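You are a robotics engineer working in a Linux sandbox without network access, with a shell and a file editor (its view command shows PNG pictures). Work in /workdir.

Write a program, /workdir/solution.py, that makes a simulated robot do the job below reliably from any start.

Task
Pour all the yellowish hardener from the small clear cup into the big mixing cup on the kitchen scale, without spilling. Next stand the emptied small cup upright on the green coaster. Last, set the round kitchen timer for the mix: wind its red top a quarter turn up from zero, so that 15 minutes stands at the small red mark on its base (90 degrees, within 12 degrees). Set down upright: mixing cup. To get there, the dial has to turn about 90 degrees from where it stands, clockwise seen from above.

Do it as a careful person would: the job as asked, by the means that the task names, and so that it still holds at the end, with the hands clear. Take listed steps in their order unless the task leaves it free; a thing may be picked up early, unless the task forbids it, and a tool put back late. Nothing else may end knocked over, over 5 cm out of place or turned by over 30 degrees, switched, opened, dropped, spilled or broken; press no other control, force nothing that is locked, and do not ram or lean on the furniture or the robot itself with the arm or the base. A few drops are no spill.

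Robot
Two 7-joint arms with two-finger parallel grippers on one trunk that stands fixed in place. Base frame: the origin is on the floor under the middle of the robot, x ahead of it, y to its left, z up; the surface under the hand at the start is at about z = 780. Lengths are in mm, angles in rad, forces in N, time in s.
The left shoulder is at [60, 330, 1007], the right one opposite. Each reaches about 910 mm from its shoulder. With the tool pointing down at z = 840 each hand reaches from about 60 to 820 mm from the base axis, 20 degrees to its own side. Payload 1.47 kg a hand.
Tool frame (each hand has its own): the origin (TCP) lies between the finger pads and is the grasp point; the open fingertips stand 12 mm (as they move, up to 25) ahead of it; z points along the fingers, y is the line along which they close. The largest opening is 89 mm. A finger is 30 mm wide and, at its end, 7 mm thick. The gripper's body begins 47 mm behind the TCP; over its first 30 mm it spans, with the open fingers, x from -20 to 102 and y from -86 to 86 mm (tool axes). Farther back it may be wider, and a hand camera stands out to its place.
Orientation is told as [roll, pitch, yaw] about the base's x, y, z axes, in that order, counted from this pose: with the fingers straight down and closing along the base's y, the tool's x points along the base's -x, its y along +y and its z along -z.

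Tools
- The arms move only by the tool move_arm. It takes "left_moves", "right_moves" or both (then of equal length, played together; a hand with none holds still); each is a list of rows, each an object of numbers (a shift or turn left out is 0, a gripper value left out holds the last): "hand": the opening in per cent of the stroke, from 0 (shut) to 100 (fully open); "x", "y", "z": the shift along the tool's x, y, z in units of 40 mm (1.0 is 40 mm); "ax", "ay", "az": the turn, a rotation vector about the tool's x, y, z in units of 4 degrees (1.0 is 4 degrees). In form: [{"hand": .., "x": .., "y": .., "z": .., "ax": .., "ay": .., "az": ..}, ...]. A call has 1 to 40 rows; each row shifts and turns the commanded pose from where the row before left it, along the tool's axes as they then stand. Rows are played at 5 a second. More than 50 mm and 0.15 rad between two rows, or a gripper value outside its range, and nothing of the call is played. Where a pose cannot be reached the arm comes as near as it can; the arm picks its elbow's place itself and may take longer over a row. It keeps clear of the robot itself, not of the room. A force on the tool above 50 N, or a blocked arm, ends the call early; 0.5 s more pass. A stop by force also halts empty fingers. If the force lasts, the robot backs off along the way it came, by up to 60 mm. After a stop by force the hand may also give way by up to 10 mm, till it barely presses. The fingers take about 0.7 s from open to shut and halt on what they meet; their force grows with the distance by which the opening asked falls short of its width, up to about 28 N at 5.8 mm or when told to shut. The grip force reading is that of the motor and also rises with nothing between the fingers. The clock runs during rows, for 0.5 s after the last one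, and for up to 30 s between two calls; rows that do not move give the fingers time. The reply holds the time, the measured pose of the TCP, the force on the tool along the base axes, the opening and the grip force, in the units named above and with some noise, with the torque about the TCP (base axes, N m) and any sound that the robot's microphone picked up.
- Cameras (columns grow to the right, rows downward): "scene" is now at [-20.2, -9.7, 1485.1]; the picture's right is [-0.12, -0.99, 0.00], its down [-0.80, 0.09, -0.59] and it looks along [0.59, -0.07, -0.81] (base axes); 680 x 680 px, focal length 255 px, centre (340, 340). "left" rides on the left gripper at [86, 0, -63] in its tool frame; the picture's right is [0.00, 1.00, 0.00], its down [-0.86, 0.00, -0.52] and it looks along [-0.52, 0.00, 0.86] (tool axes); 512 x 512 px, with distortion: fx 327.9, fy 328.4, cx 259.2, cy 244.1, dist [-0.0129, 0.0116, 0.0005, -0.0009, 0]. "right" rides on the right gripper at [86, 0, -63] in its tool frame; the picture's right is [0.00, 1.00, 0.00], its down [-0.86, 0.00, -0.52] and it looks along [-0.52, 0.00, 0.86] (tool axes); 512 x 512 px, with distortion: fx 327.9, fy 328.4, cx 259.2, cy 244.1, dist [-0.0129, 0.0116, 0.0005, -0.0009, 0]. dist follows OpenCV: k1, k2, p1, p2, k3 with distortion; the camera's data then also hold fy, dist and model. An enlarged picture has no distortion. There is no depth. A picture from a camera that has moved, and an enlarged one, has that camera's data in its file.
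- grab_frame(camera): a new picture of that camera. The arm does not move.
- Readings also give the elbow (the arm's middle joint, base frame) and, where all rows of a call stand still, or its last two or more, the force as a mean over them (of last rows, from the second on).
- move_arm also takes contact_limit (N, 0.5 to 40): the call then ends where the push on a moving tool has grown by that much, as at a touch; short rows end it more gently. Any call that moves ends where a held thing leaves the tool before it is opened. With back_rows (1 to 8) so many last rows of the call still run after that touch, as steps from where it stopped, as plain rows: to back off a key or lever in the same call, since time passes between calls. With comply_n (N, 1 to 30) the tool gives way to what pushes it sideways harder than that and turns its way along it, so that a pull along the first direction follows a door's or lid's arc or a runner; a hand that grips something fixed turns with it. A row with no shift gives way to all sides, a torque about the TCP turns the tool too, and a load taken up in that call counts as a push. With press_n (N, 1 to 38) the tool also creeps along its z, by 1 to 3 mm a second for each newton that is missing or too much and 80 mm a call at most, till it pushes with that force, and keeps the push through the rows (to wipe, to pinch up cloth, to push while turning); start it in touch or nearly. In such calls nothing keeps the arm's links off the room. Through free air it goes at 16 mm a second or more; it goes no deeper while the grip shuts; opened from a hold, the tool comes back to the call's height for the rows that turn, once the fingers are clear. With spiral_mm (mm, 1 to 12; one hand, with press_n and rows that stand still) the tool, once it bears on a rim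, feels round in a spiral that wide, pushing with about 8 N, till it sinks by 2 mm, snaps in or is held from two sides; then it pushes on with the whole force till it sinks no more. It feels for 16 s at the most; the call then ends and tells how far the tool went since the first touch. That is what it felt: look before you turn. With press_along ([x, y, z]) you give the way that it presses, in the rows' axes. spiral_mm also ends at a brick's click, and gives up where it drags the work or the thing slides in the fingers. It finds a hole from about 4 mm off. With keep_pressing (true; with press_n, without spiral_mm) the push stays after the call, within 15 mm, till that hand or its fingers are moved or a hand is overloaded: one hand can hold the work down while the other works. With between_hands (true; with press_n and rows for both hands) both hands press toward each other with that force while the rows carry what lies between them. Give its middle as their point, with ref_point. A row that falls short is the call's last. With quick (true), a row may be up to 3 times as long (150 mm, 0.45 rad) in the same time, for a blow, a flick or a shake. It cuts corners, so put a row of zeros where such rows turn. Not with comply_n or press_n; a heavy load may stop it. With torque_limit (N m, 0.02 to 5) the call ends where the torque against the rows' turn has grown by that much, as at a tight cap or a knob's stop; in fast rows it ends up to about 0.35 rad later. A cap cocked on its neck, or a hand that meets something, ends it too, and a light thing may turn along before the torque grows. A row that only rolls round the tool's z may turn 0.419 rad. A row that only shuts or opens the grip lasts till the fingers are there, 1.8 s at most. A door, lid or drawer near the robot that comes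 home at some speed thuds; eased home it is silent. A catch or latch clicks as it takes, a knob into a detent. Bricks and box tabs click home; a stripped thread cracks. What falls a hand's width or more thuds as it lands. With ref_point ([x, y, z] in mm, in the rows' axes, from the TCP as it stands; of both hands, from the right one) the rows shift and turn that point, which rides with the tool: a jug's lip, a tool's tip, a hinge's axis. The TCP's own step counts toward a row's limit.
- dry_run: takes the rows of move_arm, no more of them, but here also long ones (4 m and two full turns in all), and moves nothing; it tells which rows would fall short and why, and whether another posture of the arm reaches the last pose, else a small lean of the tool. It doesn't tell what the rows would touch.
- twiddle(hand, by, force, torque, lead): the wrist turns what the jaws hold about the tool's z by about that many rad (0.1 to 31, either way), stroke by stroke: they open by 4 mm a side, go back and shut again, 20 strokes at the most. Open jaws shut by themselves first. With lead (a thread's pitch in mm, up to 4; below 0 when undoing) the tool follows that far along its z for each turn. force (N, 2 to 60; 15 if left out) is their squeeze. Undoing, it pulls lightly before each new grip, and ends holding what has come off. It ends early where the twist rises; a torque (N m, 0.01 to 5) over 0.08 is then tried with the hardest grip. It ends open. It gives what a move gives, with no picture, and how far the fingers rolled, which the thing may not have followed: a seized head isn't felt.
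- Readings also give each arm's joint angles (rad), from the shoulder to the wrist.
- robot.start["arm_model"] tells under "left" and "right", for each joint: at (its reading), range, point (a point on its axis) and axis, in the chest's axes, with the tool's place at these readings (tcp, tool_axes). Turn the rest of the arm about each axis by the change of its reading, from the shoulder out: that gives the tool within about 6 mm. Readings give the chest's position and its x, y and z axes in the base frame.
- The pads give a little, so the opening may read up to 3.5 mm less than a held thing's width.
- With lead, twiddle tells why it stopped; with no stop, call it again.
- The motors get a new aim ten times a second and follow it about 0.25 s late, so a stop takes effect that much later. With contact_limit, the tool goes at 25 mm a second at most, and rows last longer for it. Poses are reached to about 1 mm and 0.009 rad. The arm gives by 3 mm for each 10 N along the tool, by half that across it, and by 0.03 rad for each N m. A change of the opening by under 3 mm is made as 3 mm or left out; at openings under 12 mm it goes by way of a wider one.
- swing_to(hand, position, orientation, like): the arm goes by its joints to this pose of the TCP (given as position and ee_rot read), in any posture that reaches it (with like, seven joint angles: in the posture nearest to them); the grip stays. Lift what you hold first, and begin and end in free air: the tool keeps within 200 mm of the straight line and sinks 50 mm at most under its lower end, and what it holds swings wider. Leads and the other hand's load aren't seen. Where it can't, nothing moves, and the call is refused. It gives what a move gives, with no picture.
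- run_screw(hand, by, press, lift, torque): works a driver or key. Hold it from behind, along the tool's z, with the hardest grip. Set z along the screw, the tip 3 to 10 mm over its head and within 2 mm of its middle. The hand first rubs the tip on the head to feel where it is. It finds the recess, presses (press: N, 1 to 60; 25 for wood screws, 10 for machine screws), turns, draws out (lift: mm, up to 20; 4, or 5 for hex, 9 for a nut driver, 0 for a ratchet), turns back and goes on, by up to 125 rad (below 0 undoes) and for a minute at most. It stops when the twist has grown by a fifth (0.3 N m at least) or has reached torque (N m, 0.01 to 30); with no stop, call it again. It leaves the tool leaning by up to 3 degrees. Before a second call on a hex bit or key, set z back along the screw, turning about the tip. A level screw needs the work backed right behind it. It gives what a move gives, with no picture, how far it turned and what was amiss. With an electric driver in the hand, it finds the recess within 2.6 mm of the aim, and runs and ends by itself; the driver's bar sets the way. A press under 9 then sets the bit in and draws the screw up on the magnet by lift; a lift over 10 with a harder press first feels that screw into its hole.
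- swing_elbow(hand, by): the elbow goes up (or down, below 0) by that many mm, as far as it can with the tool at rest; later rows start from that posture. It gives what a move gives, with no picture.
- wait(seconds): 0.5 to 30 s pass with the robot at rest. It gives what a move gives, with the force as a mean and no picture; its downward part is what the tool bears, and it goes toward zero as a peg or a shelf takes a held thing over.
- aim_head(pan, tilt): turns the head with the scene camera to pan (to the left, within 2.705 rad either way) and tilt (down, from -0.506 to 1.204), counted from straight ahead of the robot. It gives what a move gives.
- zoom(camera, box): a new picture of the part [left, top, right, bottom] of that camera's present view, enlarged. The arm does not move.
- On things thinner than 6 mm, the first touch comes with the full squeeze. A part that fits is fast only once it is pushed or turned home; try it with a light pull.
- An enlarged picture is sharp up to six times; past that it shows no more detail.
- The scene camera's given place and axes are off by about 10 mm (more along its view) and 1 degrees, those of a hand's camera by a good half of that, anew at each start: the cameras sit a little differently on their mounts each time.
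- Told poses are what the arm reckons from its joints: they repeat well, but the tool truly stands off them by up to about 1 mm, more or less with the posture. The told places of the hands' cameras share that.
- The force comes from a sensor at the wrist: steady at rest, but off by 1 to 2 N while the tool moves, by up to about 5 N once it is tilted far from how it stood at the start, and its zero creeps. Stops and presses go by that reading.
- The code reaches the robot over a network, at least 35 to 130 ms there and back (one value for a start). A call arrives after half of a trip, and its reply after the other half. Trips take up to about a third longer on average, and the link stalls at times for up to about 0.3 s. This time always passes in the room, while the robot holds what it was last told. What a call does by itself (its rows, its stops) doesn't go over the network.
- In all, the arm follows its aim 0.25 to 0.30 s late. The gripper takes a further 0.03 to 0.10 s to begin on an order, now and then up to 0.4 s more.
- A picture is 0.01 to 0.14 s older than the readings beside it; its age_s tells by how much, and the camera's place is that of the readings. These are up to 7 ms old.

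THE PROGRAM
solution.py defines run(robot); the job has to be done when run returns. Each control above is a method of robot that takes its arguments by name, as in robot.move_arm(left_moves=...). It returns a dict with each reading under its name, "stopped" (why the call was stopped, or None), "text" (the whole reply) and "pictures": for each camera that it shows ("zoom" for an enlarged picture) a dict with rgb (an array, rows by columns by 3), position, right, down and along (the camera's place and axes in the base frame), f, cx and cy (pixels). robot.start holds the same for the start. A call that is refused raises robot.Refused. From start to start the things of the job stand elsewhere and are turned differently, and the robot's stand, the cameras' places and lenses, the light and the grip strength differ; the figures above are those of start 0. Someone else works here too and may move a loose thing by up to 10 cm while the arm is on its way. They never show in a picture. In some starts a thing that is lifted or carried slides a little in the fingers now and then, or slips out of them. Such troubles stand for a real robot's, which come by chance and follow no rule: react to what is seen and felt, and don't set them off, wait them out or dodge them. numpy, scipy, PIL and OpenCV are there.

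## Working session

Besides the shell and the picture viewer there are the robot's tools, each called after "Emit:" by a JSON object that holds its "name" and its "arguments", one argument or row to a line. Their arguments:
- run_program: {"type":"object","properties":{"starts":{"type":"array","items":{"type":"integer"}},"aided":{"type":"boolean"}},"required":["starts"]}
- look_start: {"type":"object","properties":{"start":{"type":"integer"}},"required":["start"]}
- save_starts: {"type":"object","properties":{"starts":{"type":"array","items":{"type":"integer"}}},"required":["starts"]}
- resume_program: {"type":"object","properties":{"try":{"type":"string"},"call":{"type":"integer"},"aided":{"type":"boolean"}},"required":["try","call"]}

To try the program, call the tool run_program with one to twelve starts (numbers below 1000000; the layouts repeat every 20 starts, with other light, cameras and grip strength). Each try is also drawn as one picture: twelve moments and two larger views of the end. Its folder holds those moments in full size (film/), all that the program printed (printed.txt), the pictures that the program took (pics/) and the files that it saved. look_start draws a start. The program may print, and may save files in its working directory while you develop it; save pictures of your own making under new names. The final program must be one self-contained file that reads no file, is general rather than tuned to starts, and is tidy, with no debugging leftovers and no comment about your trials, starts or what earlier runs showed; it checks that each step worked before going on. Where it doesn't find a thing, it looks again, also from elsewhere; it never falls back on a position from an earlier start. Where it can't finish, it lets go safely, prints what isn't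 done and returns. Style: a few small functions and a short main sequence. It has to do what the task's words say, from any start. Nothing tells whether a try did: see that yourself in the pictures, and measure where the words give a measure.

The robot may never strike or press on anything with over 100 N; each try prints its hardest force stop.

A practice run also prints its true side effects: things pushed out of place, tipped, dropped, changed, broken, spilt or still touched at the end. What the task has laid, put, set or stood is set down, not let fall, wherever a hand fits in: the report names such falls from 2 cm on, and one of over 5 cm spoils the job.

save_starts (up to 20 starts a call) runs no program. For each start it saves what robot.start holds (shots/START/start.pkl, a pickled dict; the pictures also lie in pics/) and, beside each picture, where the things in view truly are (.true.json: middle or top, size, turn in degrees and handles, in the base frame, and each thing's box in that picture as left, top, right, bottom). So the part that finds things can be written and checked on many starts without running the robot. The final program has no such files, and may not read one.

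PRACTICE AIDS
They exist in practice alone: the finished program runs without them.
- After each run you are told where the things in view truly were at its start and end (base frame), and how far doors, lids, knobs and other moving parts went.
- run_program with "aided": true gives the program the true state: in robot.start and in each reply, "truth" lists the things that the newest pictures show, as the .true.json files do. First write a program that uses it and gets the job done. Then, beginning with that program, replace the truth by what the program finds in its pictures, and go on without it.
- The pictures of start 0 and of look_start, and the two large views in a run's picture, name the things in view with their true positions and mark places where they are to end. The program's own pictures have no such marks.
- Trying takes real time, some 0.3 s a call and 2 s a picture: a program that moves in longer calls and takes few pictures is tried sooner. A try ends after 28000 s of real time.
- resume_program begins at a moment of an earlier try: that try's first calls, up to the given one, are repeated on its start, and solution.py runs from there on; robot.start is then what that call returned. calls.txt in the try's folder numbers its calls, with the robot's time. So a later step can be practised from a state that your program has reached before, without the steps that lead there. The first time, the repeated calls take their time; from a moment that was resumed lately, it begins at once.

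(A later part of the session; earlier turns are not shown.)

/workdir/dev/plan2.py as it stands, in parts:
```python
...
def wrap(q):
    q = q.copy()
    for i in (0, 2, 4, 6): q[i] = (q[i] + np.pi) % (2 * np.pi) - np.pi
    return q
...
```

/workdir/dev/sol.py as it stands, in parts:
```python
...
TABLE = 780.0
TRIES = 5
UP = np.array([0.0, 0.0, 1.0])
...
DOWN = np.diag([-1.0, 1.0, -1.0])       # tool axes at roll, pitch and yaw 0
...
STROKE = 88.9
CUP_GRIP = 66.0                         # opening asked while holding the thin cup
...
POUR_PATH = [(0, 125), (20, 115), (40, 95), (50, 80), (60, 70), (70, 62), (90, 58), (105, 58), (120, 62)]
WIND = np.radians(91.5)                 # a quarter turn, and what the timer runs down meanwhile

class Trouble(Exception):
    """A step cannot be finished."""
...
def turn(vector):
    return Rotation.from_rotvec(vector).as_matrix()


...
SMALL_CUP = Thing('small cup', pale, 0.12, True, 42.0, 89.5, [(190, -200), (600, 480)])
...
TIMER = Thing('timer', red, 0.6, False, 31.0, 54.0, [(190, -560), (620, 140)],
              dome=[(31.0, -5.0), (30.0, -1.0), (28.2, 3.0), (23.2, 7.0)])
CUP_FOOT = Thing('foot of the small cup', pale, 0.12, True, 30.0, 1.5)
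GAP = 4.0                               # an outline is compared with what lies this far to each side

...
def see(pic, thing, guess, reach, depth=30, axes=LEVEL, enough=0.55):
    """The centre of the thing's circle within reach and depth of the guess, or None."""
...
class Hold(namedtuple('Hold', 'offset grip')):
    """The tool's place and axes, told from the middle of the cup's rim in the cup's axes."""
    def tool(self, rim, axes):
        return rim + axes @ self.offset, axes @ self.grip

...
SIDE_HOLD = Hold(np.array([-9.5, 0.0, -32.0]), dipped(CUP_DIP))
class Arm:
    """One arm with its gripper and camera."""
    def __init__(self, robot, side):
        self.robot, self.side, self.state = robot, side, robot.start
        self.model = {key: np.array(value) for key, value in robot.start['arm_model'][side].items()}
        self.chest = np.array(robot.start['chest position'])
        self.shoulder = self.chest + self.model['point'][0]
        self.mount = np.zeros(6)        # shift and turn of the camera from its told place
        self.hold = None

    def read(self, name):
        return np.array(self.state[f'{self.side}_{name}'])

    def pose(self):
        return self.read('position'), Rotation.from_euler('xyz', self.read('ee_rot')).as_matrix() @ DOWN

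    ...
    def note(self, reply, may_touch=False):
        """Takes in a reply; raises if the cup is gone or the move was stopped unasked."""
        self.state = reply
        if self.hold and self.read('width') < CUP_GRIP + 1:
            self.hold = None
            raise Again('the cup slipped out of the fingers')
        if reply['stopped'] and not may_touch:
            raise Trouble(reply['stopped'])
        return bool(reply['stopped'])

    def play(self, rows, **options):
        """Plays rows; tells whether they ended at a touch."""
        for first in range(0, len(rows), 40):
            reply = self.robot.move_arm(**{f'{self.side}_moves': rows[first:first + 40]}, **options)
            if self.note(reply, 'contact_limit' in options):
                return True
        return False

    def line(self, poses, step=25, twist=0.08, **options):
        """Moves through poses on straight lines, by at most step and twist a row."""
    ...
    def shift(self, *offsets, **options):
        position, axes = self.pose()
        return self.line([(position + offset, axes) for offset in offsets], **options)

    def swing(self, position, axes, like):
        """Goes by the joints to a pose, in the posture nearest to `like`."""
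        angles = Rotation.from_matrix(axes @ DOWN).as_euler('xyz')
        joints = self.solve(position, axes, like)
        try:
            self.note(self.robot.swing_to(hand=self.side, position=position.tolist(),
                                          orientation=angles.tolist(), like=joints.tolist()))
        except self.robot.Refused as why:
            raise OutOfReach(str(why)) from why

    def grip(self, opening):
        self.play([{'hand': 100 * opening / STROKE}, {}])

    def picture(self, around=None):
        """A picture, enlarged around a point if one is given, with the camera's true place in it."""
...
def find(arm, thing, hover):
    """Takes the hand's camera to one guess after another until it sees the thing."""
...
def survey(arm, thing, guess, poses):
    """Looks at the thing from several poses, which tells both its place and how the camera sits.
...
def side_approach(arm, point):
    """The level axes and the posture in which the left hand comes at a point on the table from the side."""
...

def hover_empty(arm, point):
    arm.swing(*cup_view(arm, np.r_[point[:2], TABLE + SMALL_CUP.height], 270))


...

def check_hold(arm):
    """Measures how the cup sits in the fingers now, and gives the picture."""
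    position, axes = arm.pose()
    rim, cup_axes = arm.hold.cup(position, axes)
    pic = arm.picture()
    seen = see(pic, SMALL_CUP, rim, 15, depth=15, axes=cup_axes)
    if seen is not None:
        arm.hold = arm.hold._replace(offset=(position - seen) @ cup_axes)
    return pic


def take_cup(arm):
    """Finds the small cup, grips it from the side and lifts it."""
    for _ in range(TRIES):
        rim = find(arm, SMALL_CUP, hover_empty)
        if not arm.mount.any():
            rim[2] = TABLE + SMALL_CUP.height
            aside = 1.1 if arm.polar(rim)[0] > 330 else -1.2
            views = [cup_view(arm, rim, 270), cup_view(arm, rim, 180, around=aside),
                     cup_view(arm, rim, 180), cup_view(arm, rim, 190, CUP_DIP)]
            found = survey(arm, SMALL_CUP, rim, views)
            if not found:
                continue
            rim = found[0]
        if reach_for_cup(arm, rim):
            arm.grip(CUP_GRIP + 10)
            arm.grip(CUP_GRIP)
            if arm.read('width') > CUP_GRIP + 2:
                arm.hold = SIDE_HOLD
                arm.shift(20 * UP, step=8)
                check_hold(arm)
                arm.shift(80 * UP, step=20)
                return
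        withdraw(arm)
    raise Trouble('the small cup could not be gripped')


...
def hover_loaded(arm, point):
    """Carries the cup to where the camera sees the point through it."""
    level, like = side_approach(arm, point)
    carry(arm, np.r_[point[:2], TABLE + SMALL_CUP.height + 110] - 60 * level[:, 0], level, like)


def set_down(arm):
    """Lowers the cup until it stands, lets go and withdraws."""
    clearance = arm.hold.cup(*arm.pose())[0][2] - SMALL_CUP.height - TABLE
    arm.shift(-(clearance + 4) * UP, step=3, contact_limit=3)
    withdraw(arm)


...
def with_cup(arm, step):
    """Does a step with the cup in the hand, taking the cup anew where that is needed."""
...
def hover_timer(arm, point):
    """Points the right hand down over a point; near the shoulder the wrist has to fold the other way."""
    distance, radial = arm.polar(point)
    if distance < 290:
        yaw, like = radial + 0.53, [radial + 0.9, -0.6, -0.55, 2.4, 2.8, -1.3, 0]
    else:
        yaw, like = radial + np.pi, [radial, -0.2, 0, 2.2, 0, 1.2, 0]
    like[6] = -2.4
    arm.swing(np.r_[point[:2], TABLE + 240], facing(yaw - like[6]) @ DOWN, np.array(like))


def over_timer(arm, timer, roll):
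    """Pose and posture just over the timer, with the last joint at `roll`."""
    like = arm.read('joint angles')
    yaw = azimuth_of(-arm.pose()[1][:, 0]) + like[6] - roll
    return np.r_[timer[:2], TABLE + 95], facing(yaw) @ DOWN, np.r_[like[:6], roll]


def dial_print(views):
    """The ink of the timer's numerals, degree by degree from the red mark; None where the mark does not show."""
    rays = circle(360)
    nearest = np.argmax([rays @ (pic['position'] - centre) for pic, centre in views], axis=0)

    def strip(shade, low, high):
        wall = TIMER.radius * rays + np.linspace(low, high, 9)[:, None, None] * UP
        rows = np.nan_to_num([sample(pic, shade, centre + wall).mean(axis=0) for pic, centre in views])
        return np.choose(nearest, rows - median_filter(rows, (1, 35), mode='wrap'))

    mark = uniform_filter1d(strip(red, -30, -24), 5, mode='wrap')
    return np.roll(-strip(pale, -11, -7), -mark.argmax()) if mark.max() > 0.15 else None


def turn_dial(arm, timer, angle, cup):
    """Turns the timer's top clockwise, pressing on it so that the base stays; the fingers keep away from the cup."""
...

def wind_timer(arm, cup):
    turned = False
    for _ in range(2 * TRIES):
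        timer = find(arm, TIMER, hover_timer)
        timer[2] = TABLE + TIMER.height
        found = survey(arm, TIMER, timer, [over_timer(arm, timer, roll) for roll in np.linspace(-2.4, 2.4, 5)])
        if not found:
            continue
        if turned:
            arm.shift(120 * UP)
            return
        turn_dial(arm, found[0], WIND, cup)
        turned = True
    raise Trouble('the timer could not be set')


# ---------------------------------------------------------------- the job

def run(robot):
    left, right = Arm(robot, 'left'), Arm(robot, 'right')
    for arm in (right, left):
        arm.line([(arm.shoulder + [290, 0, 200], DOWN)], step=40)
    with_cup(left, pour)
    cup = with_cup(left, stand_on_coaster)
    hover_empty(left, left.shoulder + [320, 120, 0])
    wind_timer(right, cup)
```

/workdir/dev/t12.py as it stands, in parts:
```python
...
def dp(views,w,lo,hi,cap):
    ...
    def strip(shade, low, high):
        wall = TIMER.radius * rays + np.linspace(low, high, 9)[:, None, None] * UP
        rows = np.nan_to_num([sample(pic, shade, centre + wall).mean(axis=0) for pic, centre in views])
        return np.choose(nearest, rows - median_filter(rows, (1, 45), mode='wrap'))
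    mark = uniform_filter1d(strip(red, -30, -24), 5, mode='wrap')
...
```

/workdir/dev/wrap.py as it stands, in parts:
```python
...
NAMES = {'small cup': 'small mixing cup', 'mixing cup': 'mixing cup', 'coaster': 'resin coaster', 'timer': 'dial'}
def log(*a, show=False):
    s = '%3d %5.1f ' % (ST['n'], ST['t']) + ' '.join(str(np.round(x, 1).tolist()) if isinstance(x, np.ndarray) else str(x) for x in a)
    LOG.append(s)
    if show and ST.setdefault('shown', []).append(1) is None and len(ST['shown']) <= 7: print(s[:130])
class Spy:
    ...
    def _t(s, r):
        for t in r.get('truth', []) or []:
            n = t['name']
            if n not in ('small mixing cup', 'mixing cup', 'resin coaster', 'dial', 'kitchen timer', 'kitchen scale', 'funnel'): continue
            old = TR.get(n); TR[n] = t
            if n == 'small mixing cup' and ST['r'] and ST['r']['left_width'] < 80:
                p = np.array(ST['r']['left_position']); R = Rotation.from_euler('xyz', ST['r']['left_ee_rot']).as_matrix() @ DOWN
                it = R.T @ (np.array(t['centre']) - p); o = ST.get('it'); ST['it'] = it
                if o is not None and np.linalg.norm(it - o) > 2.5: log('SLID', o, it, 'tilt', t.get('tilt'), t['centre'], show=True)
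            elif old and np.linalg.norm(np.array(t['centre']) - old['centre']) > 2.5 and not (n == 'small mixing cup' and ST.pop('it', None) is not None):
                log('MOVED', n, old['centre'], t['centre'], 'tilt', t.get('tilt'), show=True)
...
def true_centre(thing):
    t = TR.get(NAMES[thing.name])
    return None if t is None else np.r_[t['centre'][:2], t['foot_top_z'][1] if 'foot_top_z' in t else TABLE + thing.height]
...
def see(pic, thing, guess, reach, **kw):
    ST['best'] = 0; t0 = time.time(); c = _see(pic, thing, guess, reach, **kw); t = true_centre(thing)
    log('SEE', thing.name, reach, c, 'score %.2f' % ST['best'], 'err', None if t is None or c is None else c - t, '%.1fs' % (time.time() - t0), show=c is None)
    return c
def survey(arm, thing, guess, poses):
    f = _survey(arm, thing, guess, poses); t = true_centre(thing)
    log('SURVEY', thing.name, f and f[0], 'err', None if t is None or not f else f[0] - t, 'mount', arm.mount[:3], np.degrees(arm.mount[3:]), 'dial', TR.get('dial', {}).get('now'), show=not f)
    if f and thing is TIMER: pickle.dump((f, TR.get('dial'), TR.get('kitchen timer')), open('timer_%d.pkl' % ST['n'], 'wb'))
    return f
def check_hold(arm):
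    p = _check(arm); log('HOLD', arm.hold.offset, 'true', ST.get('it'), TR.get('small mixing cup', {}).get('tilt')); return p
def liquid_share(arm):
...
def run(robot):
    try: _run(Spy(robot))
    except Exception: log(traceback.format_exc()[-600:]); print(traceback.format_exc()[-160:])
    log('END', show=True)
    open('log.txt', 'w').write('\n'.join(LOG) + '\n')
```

View /tmp/m.png

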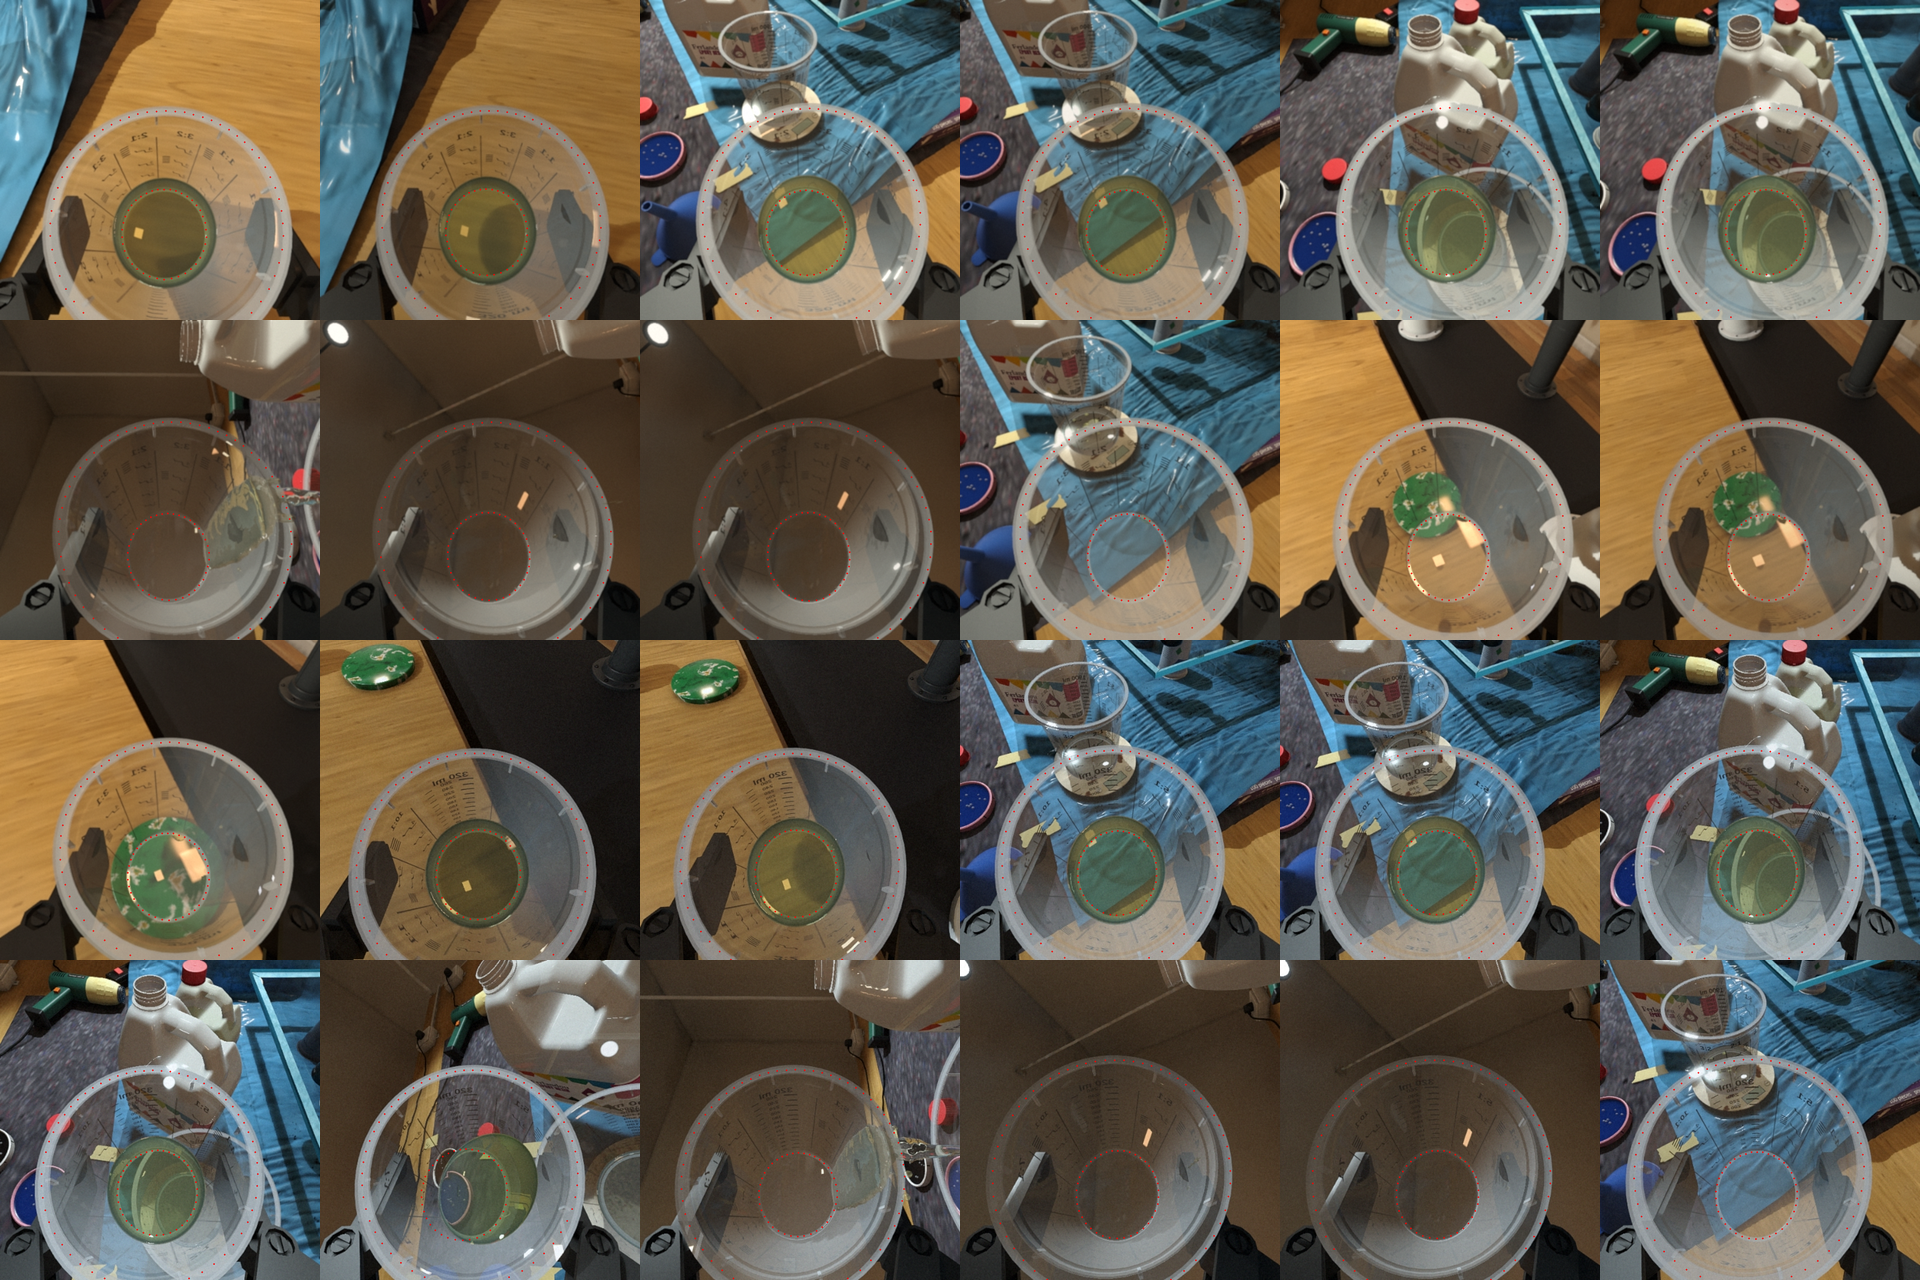

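```bash
cd /workdir && python3 - <<'E'
s=open('dev/sol.py').read()
def rep(a,b):
    global s
    assert s.count(a)==1,(s.count(a),a); s=s.replace(a,b)
def cut(a,b,new):
    global s
    i=s.index(a); j=s.index(b,i) if b else len(s); s=s[:i]+new+s[j:]
rep("WIND = np.radians(91.5)                 # a quarter turn, and what the timer runs down meanwhile",
    "WIND = 90                               # degrees that the timer is to show\nRUN_DOWN = 2.5                          # degrees that it runs down while it is read")
rep("        self.hold = None\n\n    def read","        self.opening = STROKE           # the opening last asked for\n        self.hold = self.taken_from = None\n\n    def read")
rep("self.read('width') < CUP_GRIP + 1:","self.read('width') < self.opening + 1:")
rep("        self.play([{'hand'","        self.opening = opening\n        self.play([{'hand'")
rep("    def swing(self,",'''    def rise(self, height):
        """Goes straight up to at least this height over the table."""
        missing = TABLE + height - self.read('position')[2]
        if missing > 10:
            self.shift(missing * UP)

    def swing(self,''')
rep("def hover_empty(arm, point):\n","def hover_empty(arm, point):\n    arm.rise(140)\n")
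cut("def check_hold(arm):","def take_cup",'''def check_hold(arm):
    """Measures how the cup sits in the fingers now, firms a grip that has slackened, and gives the picture."""
    if arm.read('width') < arm.opening + 3:
        arm.grip(arm.opening - 3.5)
    (position, axes), pic = arm.pose(), arm.picture()
    for _ in range(2):
        rim, cup_axes = arm.hold.cup(position, axes)
        rim = see(pic, SMALL_CUP, rim, 15, depth=15, axes=cup_axes)
        if rim is None:
            break
        foot = see(pic, CUP_FOOT, rim - CUP_DEPTH * cup_axes[:, 2], 20, depth=2, axes=cup_axes, enough=0.45)
        if foot is not None:
            cup_axes = turn(np.cross(cup_axes[:, 2], rim - foot) / CUP_DEPTH) @ cup_axes
        arm.hold = Hold((position - rim) @ cup_axes, cup_axes.T @ axes)
    return pic


''')
rep("GAP = 4.0 ","CUP_DEPTH = SMALL_CUP.height - CUP_FOOT.height\nGAP = 4.0 ")
rep("                arm.hold = SIDE_HOLD\n","                arm.hold, arm.taken_from = SIDE_HOLD, rim\n")
rep("""    like[6] = -2.4
""","""    like[6] = -2.4
    arm.rise(220)
""")
rep("(1, 35), mode","(1, 45), mode")
rep("""    return np.roll(-strip(pale, -11, -7), -mark.argmax()) if mark.max() > 0.15 else None
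""",'''    ink = uniform_filter1d(np.clip(-strip(pale, -11, -7), 0, 0.15), 5, mode='wrap')
    return np.roll(ink - ink.mean(), -mark.argmax()) if mark.max() > 0.12 else None


def read_timer(arm, timer=None):
    """Looks at the timer from all round, first at the place given; gives its place and its print."""
    for _ in range(TRIES):
        if timer is None:
            timer = np.r_[find(arm, TIMER, hover_timer)[:2], TABLE + TIMER.height]
        found = survey(arm, TIMER, timer, [over_timer(arm, timer, roll) for roll in np.linspace(-2.4, 2.4, 5)])
        ink = dial_print(found[1]) if found else None
        if ink is not None:
            return found[0], ink
        timer = None
    raise Trouble('the timer could not be read')
''')
cut("def wind_timer",None,'''def wind_timer(arm, cup):
    """Winds the timer until its print has moved past the red mark by a quarter turn."""
    timer, at_zero = read_timer(arm)
    wound = 0
    for _ in range(TRIES):
        turn_dial(arm, timer, np.radians(WIND + RUN_DOWN - wound), cup)
        timer, ink = read_timer(arm, timer)
        wound = max(range(-10, 140), key=lambda degrees: at_zero @ np.roll(ink, degrees))
        if abs(wound - WIND) <= 6:
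            return
    raise Trouble(f'the timer stands at {wound} degrees')


# ---------------------------------------------------------------- the job

def clear_hand(arm):
    """Puts a cup that is still held back where it was taken from, opens the hand and lifts it clear."""
    try:
        if arm.hold:
            hover_loaded(arm, arm.taken_from)
            arm.line([arm.hold.tool(arm.taken_from + height * UP, side_approach(arm, arm.taken_from)[0])
                      for height in (100, 15)])
            set_down(arm)
        elif arm.opening < STROKE:
            arm.grip(STROKE)
        arm.rise(220)
    except Trouble as why:
        print(f'The {arm.side} hand could not be cleared: {why}.')


def run(robot):
    left, right = Arm(robot, 'left'), Arm(robot, 'right')
    to_do = ['pour the hardener', 'stand the small cup on the coaster', 'set the timer']
    try:
        for arm in (right, left):
            arm.line([(arm.shoulder + [290, 0, 200], DOWN)], step=40)
        with_cup(left, pour)
        to_do.pop(0)
        cup = with_cup(left, stand_on_coaster)
        to_do.pop(0)
        hover_empty(left, left.shoulder + [320, 120, 0])
        wind_timer(right, cup)
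    except (Trouble, robot.Refused) as why:
        print(f'Not done: {", ".join(to_do)} ({why}).')
    clear_hand(left)
    clear_hand(right)
''')
open('dev/sol.py','w').write(s)
s=open('dev/wrap.py').read()
rep("t = TR.get(NAMES[thing.name])","t = TR.get(NAMES.get(thing.name))")
rep("show=c is None)","show=c is None and thing is not CUP_FOOT)")
rep("    if f and thing is TIMER: pickle.dump((f, TR.get('dial'), TR.get('kitchen timer')), open('timer_%d.pkl' % ST['n'], 'wb'))\n","")
rep("log('HOLD', arm.hold.offset,","log('HOLD', arm.hold.offset, np.degrees(Rotation.from_matrix(SIDE_HOLD.grip @ arm.hold.grip.T).as_rotvec()),")
rep("log('SLID', o, it, 'tilt', t.get('tilt'), t['centre'], show=True)","log('SLID', np.round(it - o), 'tilt', t.get('tilt'), t['centre'], show=np.linalg.norm(it - o) > 10); ST['slid'] = ST.get('slid', 0) + 1")
rep("    log('END', show=True)","    log('END'); print('slides', ST.get('slid', 0))")
rep("def run(robot):","_turn = turn_dial\ndef turn_dial(arm, timer, angle, cup):\n    log('TURN %.1f' % np.degrees(angle), show=abs(np.degrees(angle) - 92.5) > 0.1); _turn(arm, timer, angle, cup)\ndef run(robot):")
open('dev/wrap.py','w').write(s)
E
cat dev/sol.py dev/wrap.py > solution.py && python3 -c "import runpy; runpy.run_path('solution.py')"
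```

```text
(no output)
```

Emit:
{"name": "run_program", "arguments": {
  "starts": [4,8,12,13,14,15,16,17,18,19,1,3],
  "aided": true
}}

```text
start 4: the program ran to its end; ended at 163 s after 124 calls; force stops 0; side effects: none; picture: runs/017_start4/film.png
truly, at the start (base frame, mm): small mixing cup middle [463.0, 24.0, 825.0], turned -43.0 degrees; mixing cup middle [849.0, 85.0, 882.0], turned 75.0 degrees; resin coaster middle [314.0, -20.0, 784.0], turned -149.0 degrees; dial middle [374.0, -427.0, 828.0], turned to 0.0 degrees (shut 0.0, open 355.0)
truly, at the end (base frame, mm): small mixing cup middle [314.0, -19.0, 834.0], turned -75.0 degrees; mixing cup middle [849.0, 85.0, 882.0], turned 75.0 degrees; resin coaster middle [314.0, -20.0, 784.0], turned -149.0 degrees; dial middle [375.0, -427.0, 828.0], turned to 89.4 degrees (shut 0.0, open 355.0); kitchen timer middle [375.0, -427.0, 797.0], turned -142.0 degrees; glove box middle [647.0, -206.0, 812.0], turned -98.0 degrees; latex glove middle [619.0, -722.0, 846.0]; masking tape middle [690.0, 480.0, 796.0], turned -90.0 degrees; glove box middle [623.0, -731.0, 813.0], turned -84.0 degrees; funnel middle [700.0, 340.0, 846.0], turned 110.0 degrees
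truly, parts that move: dial turns from 0 (shut) to 355 (open) degrees: 0 at the start, 0 to 91.5 on the way, 89.4 at the end; power key slides from 0 (shut) to 2 (open) mm: -0 at the start, -0 to -0 on the way, -0 at the end; tare key slides from 0 (shut) to 2 (open) mm: -0 at the start, -0 to -0 on the way, -0 at the end
 56  83.4 REFUSED swing_to it found no way there; nothing moved
 58  84.9 REFUSED swing_to it found no way there; nothing moved
slides 1

start 8: the program ran to its end; ended at 118 s after 94 calls; force stops 0; side effects: cup small tipped; cup small was dropped, not set down; picture: runs/017_start8/film.png
truly, at the start (base frame, mm): small mixing cup middle [394.0, 91.0, 825.0], turned 2.0 degrees; mixing cup middle [849.0, 135.0, 882.0], turned 75.0 degrees; resin coaster middle [288.0, -52.0, 784.0], turned 90.0 degrees; dial middle [438.0, -171.0, 828.0], turned to 0.0 degrees (shut 0.0, open 355.0); kitchen timer middle [438.0, -171.0, 797.0], turned -45.0 degrees
truly, at the end (base frame, mm): small mixing cup middle [345.0, -147.0, 815.0], turned 85.0 degrees; mixing cup middle [849.0, 135.0, 882.0], turned 75.0 degrees; resin coaster middle [288.0, -52.0, 784.0], turned 90.0 degrees; dial middle [438.0, -171.0, 828.0], turned to 0.0 degrees (shut 0.0, open 355.0); funnel middle [700.0, 390.0, 846.0], turned 110.0 degrees; masking tape middle [690.0, 530.0, 796.0], turned -90.0 degrees; power key middle [769.0, 154.0, 801.0], slid to -0.0 (shut 0.0, open 2.0); kitchen timer middle [438.0, -171.0, 797.0], turned -45.0 degrees
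truly, parts that move: dial turns from 0 (shut) to 355 (open) degrees: 0 at the start, 0 to 0 on the way, 0 at the end; power key slides from 0 (shut) to 2 (open) mm: -0 at the start, -0 to -0 on the way, -0 at the end; tare key slides from 0 (shut) to 2 (open) mm: -0 at the start, -0 to -0 on the way, -0 at the end
 56  79.6 REFUSED swing_to it found no way there; nothing moved
 58  81.2 REFUSED swing_to it found no way there; nothing moved
 67  91.5 TEXT ['heard: thud']
 67  91.5 STOP stopped (left hand): the held thing left the tool; the commanded pose is now the measured one
the cup slipped out of the fingers
 74  98.8 SEE small cup 130 None score 0.21 err None 0.4s
 79 101.8 SEE small cup 130 None score 0.15 err None 0.3s
 84 105.4 SEE small cup 130 None score 0.16 err None 0.3s
Not done: stand the small cup on the coaster, set the timer (the small cup was not found).
slides 2

start 12: the program ran to its end; ended at 161 s after 121 calls; force stops 0; side effects: none; picture: runs/017_start12/film.png
truly, at the start (base frame, mm): small mixing cup middle [497.0, 18.0, 825.0], turned 122.0 degrees; mixing cup middle [849.0, 135.0, 882.0], turned 75.0 degrees; resin coaster middle [348.0, 23.0, 784.0], turned -144.0 degrees; dial middle [332.0, -226.0, 828.0], turned to 0.0 degrees (shut 0.0, open 355.0); kitchen timer middle [332.0, -226.0, 797.0], turned -50.0 degrees
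truly, at the end (base frame, mm): small mixing cup middle [350.0, 24.0, 834.0], turned 99.0 degrees; mixing cup middle [849.0, 135.0, 882.0], turned 75.0 degrees; resin coaster middle [348.0, 23.0, 784.0], turned -144.0 degrees; dial middle [333.0, -226.0, 828.0], turned to 90.5 degrees (shut 0.0, open 355.0); kitchen timer middle [333.0, -226.0, 797.0], turned -50.0 degrees; glove box middle [647.0, -156.0, 812.0], turned -98.0 degrees; masking tape middle [690.0, 530.0, 796.0], turned -90.0 degrees; funnel middle [700.0, 390.0, 846.0], turned 110.0 degrees
truly, parts that move: dial turns from 0 (shut) to 355 (open) degrees: 0 at the start, 0 to 92.4 on the way, 90.5 at the end; power key slides from 0 (shut) to 2 (open) mm: -0 at the start, -0 to -0 on the way, -0 at the end; tare key slides from 0 (shut) to 2 (open) mm: -0 at the start, -0 to -0 on the way, -0 at the end
slides 0

start 13: the program ran to its end; ended at 160 s after 121 calls; force stops 0; side effects: none; picture: runs/017_start13/film.png
truly, at the start (base frame, mm): small mixing cup middle [374.0, 223.0, 825.0], turned 131.0 degrees; mixing cup middle [849.0, 135.0, 882.0], turned 75.0 degrees; resin coaster middle [355.0, -55.0, 784.0], turned 51.0 degrees; dial middle [360.0, -253.0, 828.0], turned to 0.0 degrees (shut 0.0, open 355.0)
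truly, at the end (base frame, mm): small mixing cup middle [354.0, -54.0, 834.0], turned 112.0 degrees; mixing cup middle [849.0, 135.0, 882.0], turned 75.0 degrees; resin coaster middle [355.0, -55.0, 784.0], turned 51.0 degrees; dial middle [361.0, -252.0, 828.0], turned to 90.7 degrees (shut 0.0, open 355.0); kitchen timer middle [361.0, -252.0, 797.0], turned -90.0 degrees; glove box middle [647.0, -156.0, 812.0], turned -97.0 degrees; masking tape middle [690.0, 530.0, 796.0], turned -90.0 degrees; funnel middle [700.0, 390.0, 846.0], turned 110.0 degrees
truly, parts that move: dial turns from 0 (shut) to 355 (open) degrees: 0 at the start, 0 to 92.6 on the way, 90.7 at the end; power key slides from 0 (shut) to 2 (open) mm: -0 at the start, -0 to -0 on the way, -0 at the end; tare key slides from 0 (shut) to 2 (open) mm: -0 at the start, -0 to -0 on the way, -0 at the end
slides 3

start 14: the program ran to its end; ended at 167 s after 129 calls; force stops 0; side effects: none; picture: runs/017_start14/film.png
truly, at the start (base frame, mm): small mixing cup middle [294.0, 164.0, 825.0], turned -72.0 degrees; mixing cup middle [799.0, 135.0, 882.0], turned 75.0 degrees; resin coaster middle [439.0, -33.0, 784.0], turned -124.0 degrees; dial middle [304.0, -99.0, 828.0], turned to 0.0 degrees (shut 0.0, open 355.0)
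truly, at the end (base frame, mm): small mixing cup middle [438.0, -32.0, 834.0], turned -54.0 degrees; mixing cup middle [799.0, 135.0, 882.0], turned 75.0 degrees; resin coaster middle [439.0, -33.0, 784.0], turned -124.0 degrees; dial middle [305.0, -98.0, 828.0], turned to 89.8 degrees (shut 0.0, open 355.0); kitchen timer middle [305.0, -98.0, 797.0], turned -95.0 degrees; glove box middle [597.0, -156.0, 812.0], turned -97.0 degrees; masking tape middle [640.0, 530.0, 796.0], turned -90.0 degrees; funnel middle [650.0, 390.0, 846.0], turned 110.0 degrees
truly, parts that move: dial turns from 0 (shut) to 355 (open) degrees: 0 at the start, 0 to 91.9 on the way, 89.8 at the end; power key slides from 0 (shut) to 2 (open) mm: -0 at the start, -0 to -0 on the way, -0 at the end; tare key slides from 0 (shut) to 2 (open) mm: -0 at the start, -0 to -0 on the way, -0 at the end
 42  39.3 REFUSED swing_to it found no way there; nothing moved
 57  83.5 REFUSED swing_to it found no way there; nothing moved
 59  85.0 REFUSED swing_to it found no way there; nothing moved
 61  86.5 REFUSED swing_to it found no way there; nothing moved
 69  92.9 REFUSED swing_to it found no way there; nothing moved
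slides 2

start 15: the program ran to its end; ended at 165 s after 126 calls; force stops 0; side effects: none; picture: runs/017_start15/film.png
truly, at the start (base frame, mm): small mixing cup middle [284.0, 247.0, 825.0], turned -116.0 degrees; mixing cup middle [799.0, 135.0, 882.0], turned 75.0 degrees; resin coaster middle [397.0, 25.0, 784.0], turned -55.0 degrees; dial middle [311.0, -99.0, 828.0], turned to 0.0 degrees (shut 0.0, open 355.0)
truly, at the end (base frame, mm): small mixing cup middle [396.0, 26.0, 834.0], turned -113.0 degrees; mixing cup middle [799.0, 135.0, 882.0], turned 75.0 degrees; resin coaster middle [397.0, 25.0, 784.0], turned -55.0 degrees; dial middle [312.0, -98.0, 828.0], turned to 89.9 degrees (shut 0.0, open 355.0); kitchen timer middle [312.0, -98.0, 797.0], turned 0.0 degrees; glove box middle [597.0, -156.0, 812.0], turned -98.0 degrees; masking tape middle [640.0, 530.0, 796.0], turned -90.0 degrees; funnel middle [650.0, 390.0, 846.0], turned 110.0 degrees
truly, parts that move: dial turns from 0 (shut) to 355 (open) degrees: 0 at the start, 0 to 91.9 on the way, 89.9 at the end; power key slides from 0 (shut) to 2 (open) mm: -0 at the start, -0 to -0 on the way, -0 at the end; tare key slides from 0 (shut) to 2 (open) mm: -0 at the start, -0 to -0 on the way, -0 at the end
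 42  39.4 REFUSED swing_to it found no way there; nothing moved
 57  82.4 REFUSED swing_to it found no way there; nothing moved
 59  84.2 REFUSED swing_to it found no way there; nothing moved
slides 1

start 16: the program ran to its end; ended at 164 s after 126 calls; force stops 0; side effects: none; picture: runs/017_start16/film.png
truly, at the start (base frame, mm): small mixing cup middle [359.0, 275.0, 825.0], turned -66.0 degrees; mixing cup middle [799.0, 185.0, 882.0], turned 75.0 degrees; resin coaster middle [367.0, 13.0, 784.0], turned -166.0 degrees; dial middle [322.0, -120.0, 828.0], turned to 0.0 degrees (shut 0.0, open 355.0)
truly, at the end (base frame, mm): small mixing cup middle [368.0, 14.0, 834.0], turned -88.0 degrees; mixing cup middle [799.0, 185.0, 882.0], turned 75.0 degrees; resin coaster middle [367.0, 13.0, 784.0], turned -166.0 degrees; dial middle [323.0, -119.0, 828.0], turned to 89.2 degrees (shut 0.0, open 355.0); kitchen timer middle [323.0, -119.0, 797.0], turned 6.0 degrees; glove box middle [597.0, -106.0, 812.0], turned -97.0 degrees; funnel middle [650.0, 440.0, 846.0], turned 110.0 degrees; masking tape middle [640.0, 580.0, 796.0], turned -90.0 degrees
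truly, parts that move: dial turns from 0 (shut) to 355 (open) degrees: 0 at the start, 0 to 91.2 on the way, 89.2 at the end; power key slides from 0 (shut) to 2 (open) mm: -0 at the start, -0 to -0 on the way, -0 at the end; tare key slides from 0 (shut) to 2 (open) mm: -0 at the start, -0 to -0 on the way, -0 at the end
 42  39.5 REFUSED swing_to it found no way there; nothing moved
 57  82.4 REFUSED swing_to it found no way there; nothing moved
 59  84.3 REFUSED swing_to it found no way there; nothing moved
slides 0

start 17: the program ran to its end; ended at 260 s after 172 calls; force stops 0; side effects: none; picture: runs/017_start17/film.png
truly, at the start (base frame, mm): small mixing cup middle [236.0, 82.0, 825.0], turned -101.0 degrees; mixing cup middle [799.0, 85.0, 882.0], turned 75.0 degrees; resin coaster middle [261.0, -56.0, 784.0], turned -173.0 degrees; dial middle [263.0, -331.0, 828.0], turned to 0.0 degrees (shut 0.0, open 355.0)
truly, at the end (base frame, mm): small mixing cup middle [261.0, -55.0, 834.0], turned -86.0 degrees; mixing cup middle [799.0, 85.0, 882.0], turned 75.0 degrees; resin coaster middle [261.0, -56.0, 784.0], turned -173.0 degrees; dial middle [263.0, -331.0, 828.0], turned to 90.3 degrees (shut 0.0, open 355.0); kitchen timer middle [263.0, -331.0, 797.0], turned 161.0 degrees; masking tape middle [640.0, 480.0, 796.0], turned -90.0 degrees; glove box middle [597.0, -206.0, 812.0], turned -98.0 degrees; funnel middle [650.0, 340.0, 846.0], turned 110.0 degrees
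truly, parts that move: dial turns from 0 (shut) to 355 (open) degrees: 0 at the start, 0 to 92 on the way, 90.3 at the end; power key slides from 0 (shut) to 2 (open) mm: -0 at the start, -0 to -0 on the way, -0 at the end; tare key slides from 0 (shut) to 2 (open) mm: -0 at the start, -0 to -0 on the way, -0 at the end
 42  37.9 REFUSED swing_to it found no way there; nothing moved
 51  59.3 TEXT ['left hand out of reach, approached as far as the arm can: row 1 (row 1: the arm is stretched; short by 3.0 mm and
 63 108.6 TEXT ['left hand out of reach, approached as far as the arm can: row 3 (row 3: the arm is stretched; short by 6.0 mm and
 84 130.3 REFUSED swing_to it found no way there; nothing moved
 99 174.0 REFUSED swing_to it found no way there; nothing moved
101 175.4 REFUSED swing_to it found no way there; nothing moved
103 177.0 REFUSED swing_to it found no way there; nothing moved
slides 3

start 18: the program ran to its end; ended at 154 s after 121 calls; force stops 0; side effects: none; picture: runs/017_start18/film.png
truly, at the start (base frame, mm): small mixing cup middle [375.0, 300.0, 825.0], turned -63.0 degrees; mixing cup middle [799.0, 185.0, 882.0], turned 75.0 degrees; resin coaster middle [283.0, 144.0, 784.0], turned -130.0 degrees; dial middle [419.0, -177.0, 828.0], turned to 0.0 degrees (shut 0.0, open 355.0)
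truly, at the end (base frame, mm): small mixing cup middle [284.0, 138.0, 834.0], turned -103.0 degrees; mixing cup middle [799.0, 185.0, 882.0], turned 75.0 degrees; resin coaster middle [283.0, 144.0, 784.0], turned -130.0 degrees; dial middle [420.0, -177.0, 828.0], turned to 89.8 degrees (shut 0.0, open 355.0); kitchen timer middle [420.0, -177.0, 797.0], turned 173.0 degrees; glove box middle [597.0, -106.0, 812.0], turned -98.0 degrees; funnel middle [650.0, 440.0, 846.0], turned 110.0 degrees; masking tape middle [640.0, 580.0, 796.0], turned -90.0 degrees
truly, parts that move: dial turns from 0 (shut) to 355 (open) degrees: 0 at the start, 0 to 92 on the way, 89.8 at the end; power key slides from 0 (shut) to 2 (open) mm: -0 at the start, -0 to -0 on the way, -0 at the end; tare key slides from 0 (shut) to 2 (open) mm: -0 at the start, -0 to -0 on the way, -0 at the end
slides 1

start 19: the program ran to its end; ended at 158 s after 119 calls; force stops 0; side effects: none; picture: runs/017_start19/film.png
truly, at the start (base frame, mm): small mixing cup middle [339.0, 175.0, 825.0], turned -151.0 degrees; mixing cup middle [799.0, 85.0, 882.0], turned 75.0 degrees; resin coaster middle [378.0, -126.0, 784.0], turned -140.0 degrees; dial middle [361.0, -398.0, 828.0], turned to 0.0 degrees (shut 0.0, open 355.0)
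truly, at the end (base frame, mm): small mixing cup middle [378.0, -125.0, 834.0], turned -149.0 degrees; mixing cup middle [799.0, 85.0, 882.0], turned 75.0 degrees; resin coaster middle [378.0, -126.0, 784.0], turned -140.0 degrees; dial middle [362.0, -398.0, 828.0], turned to 89.2 degrees (shut 0.0, open 355.0); kitchen timer middle [362.0, -398.0, 797.0], turned -14.0 degrees; glove box middle [597.0, -206.0, 812.0], turned -98.0 degrees; latex glove middle [559.0, -694.0, 853.0]; masking tape middle [640.0, 480.0, 796.0], turned -90.0 degrees; funnel middle [650.0, 340.0, 846.0], turned 110.0 degrees; latex glove middle [569.0, -722.0, 846.0]; glove box middle [573.0, -731.0, 813.0], turned -84.0 degrees
truly, parts that move: dial turns from 0 (shut) to 355 (open) degrees: 0 at the start, 0 to 91.4 on the way, 89.2 at the end; power key slides from 0 (shut) to 2 (open) mm: -0 at the start, -0 to -0 on the way, -0 at the end; tare key slides from 0 (shut) to 2 (open) mm: -0 at the start, -0 to -0 on the way, -0 at the end
slides 0

start 1: the program ran to its end; ended at 175 s after 129 calls; force stops 0; side effects: none; picture: runs/017_start1/film.png
truly, at the start (base frame, mm): small mixing cup middle [387.0, 174.0, 825.0], turned 49.0 degrees; mixing cup middle [799.0, 85.0, 882.0], turned 75.0 degrees; resin coaster middle [425.0, -77.0, 784.0], turned -141.0 degrees; dial middle [236.0, -281.0, 828.0], turned to 0.0 degrees (shut 0.0, open 355.0)
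truly, at the end (base frame, mm): small mixing cup middle [426.0, -75.0, 834.0], turned 46.0 degrees; mixing cup middle [799.0, 85.0, 882.0], turned 75.0 degrees; resin coaster middle [425.0, -77.0, 784.0], turned -141.0 degrees; dial middle [236.0, -281.0, 828.0], turned to 89.9 degrees (shut 0.0, open 355.0); kitchen timer middle [236.0, -281.0, 797.0], turned 82.0 degrees; masking tape middle [640.0, 480.0, 796.0], turned -90.0 degrees; funnel middle [650.0, 340.0, 846.0], turned 110.0 degrees; glove box middle [597.0, -206.0, 812.0], turned -97.0 degrees
truly, parts that move: dial turns from 0 (shut) to 355 (open) degrees: 0 at the start, 0 to 92.1 on the way, 89.9 at the end; power key slides from 0 (shut) to 2 (open) mm: -0 at the start, -0 to -0 on the way, -0 at the end; tare key slides from 0 (shut) to 2 (open) mm: -0 at the start, -0 to -0 on the way, -0 at the end
 56  81.9 REFUSED swing_to it found no way there; nothing moved
 58  83.6 REFUSED swing_to it found no way there; nothing moved
 60  85.2 REFUSED swing_to it found no way there; nothing moved
 68  92.1 REFUSED swing_to it found no way there; nothing moved
 70  93.7 REFUSED swing_to it found no way there; nothing moved
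slides 0

start 3: the program ran to its end; ended at 153 s after 122 calls; force stops 0; side effects: none; picture: runs/017_start3/film.png
truly, at the start (base frame, mm): small mixing cup middle [452.0, 260.0, 825.0], turned -3.0 degrees; mixing cup middle [849.0, 135.0, 882.0], turned 75.0 degrees; resin coaster middle [302.0, 238.0, 784.0], turned 98.0 degrees; dial middle [342.0, -302.0, 828.0], turned to 0.0 degrees (shut 0.0, open 355.0)
truly, at the end (base frame, mm): small mixing cup middle [301.0, 240.0, 834.0], turned -31.0 degrees; mixing cup middle [849.0, 135.0, 882.0], turned 75.0 degrees; resin coaster middle [302.0, 238.0, 784.0], turned 98.0 degrees; dial middle [342.0, -302.0, 828.0], turned to 90.5 degrees (shut 0.0, open 355.0); kitchen timer middle [342.0, -302.0, 797.0], turned 66.0 degrees; glove box middle [647.0, -156.0, 812.0], turned -98.0 degrees; masking tape middle [690.0, 530.0, 796.0], turned -90.0 degrees; funnel middle [700.0, 390.0, 846.0], turned 110.0 degrees
truly, parts that move: dial turns from 0 (shut) to 355 (open) degrees: 0 at the start, 0 to 92.2 on the way, 90.5 at the end; power key slides from 0 (shut) to 2 (open) mm: -0 at the start, -0 to -0 on the way, -0 at the end; tare key slides from 0 (shut) to 2 (open) mm: -0 at the start, -0 to -0 on the way, -0 at the end
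 41  37.6 REFUSED swing_to it found no way there; nothing moved
slides 0
```

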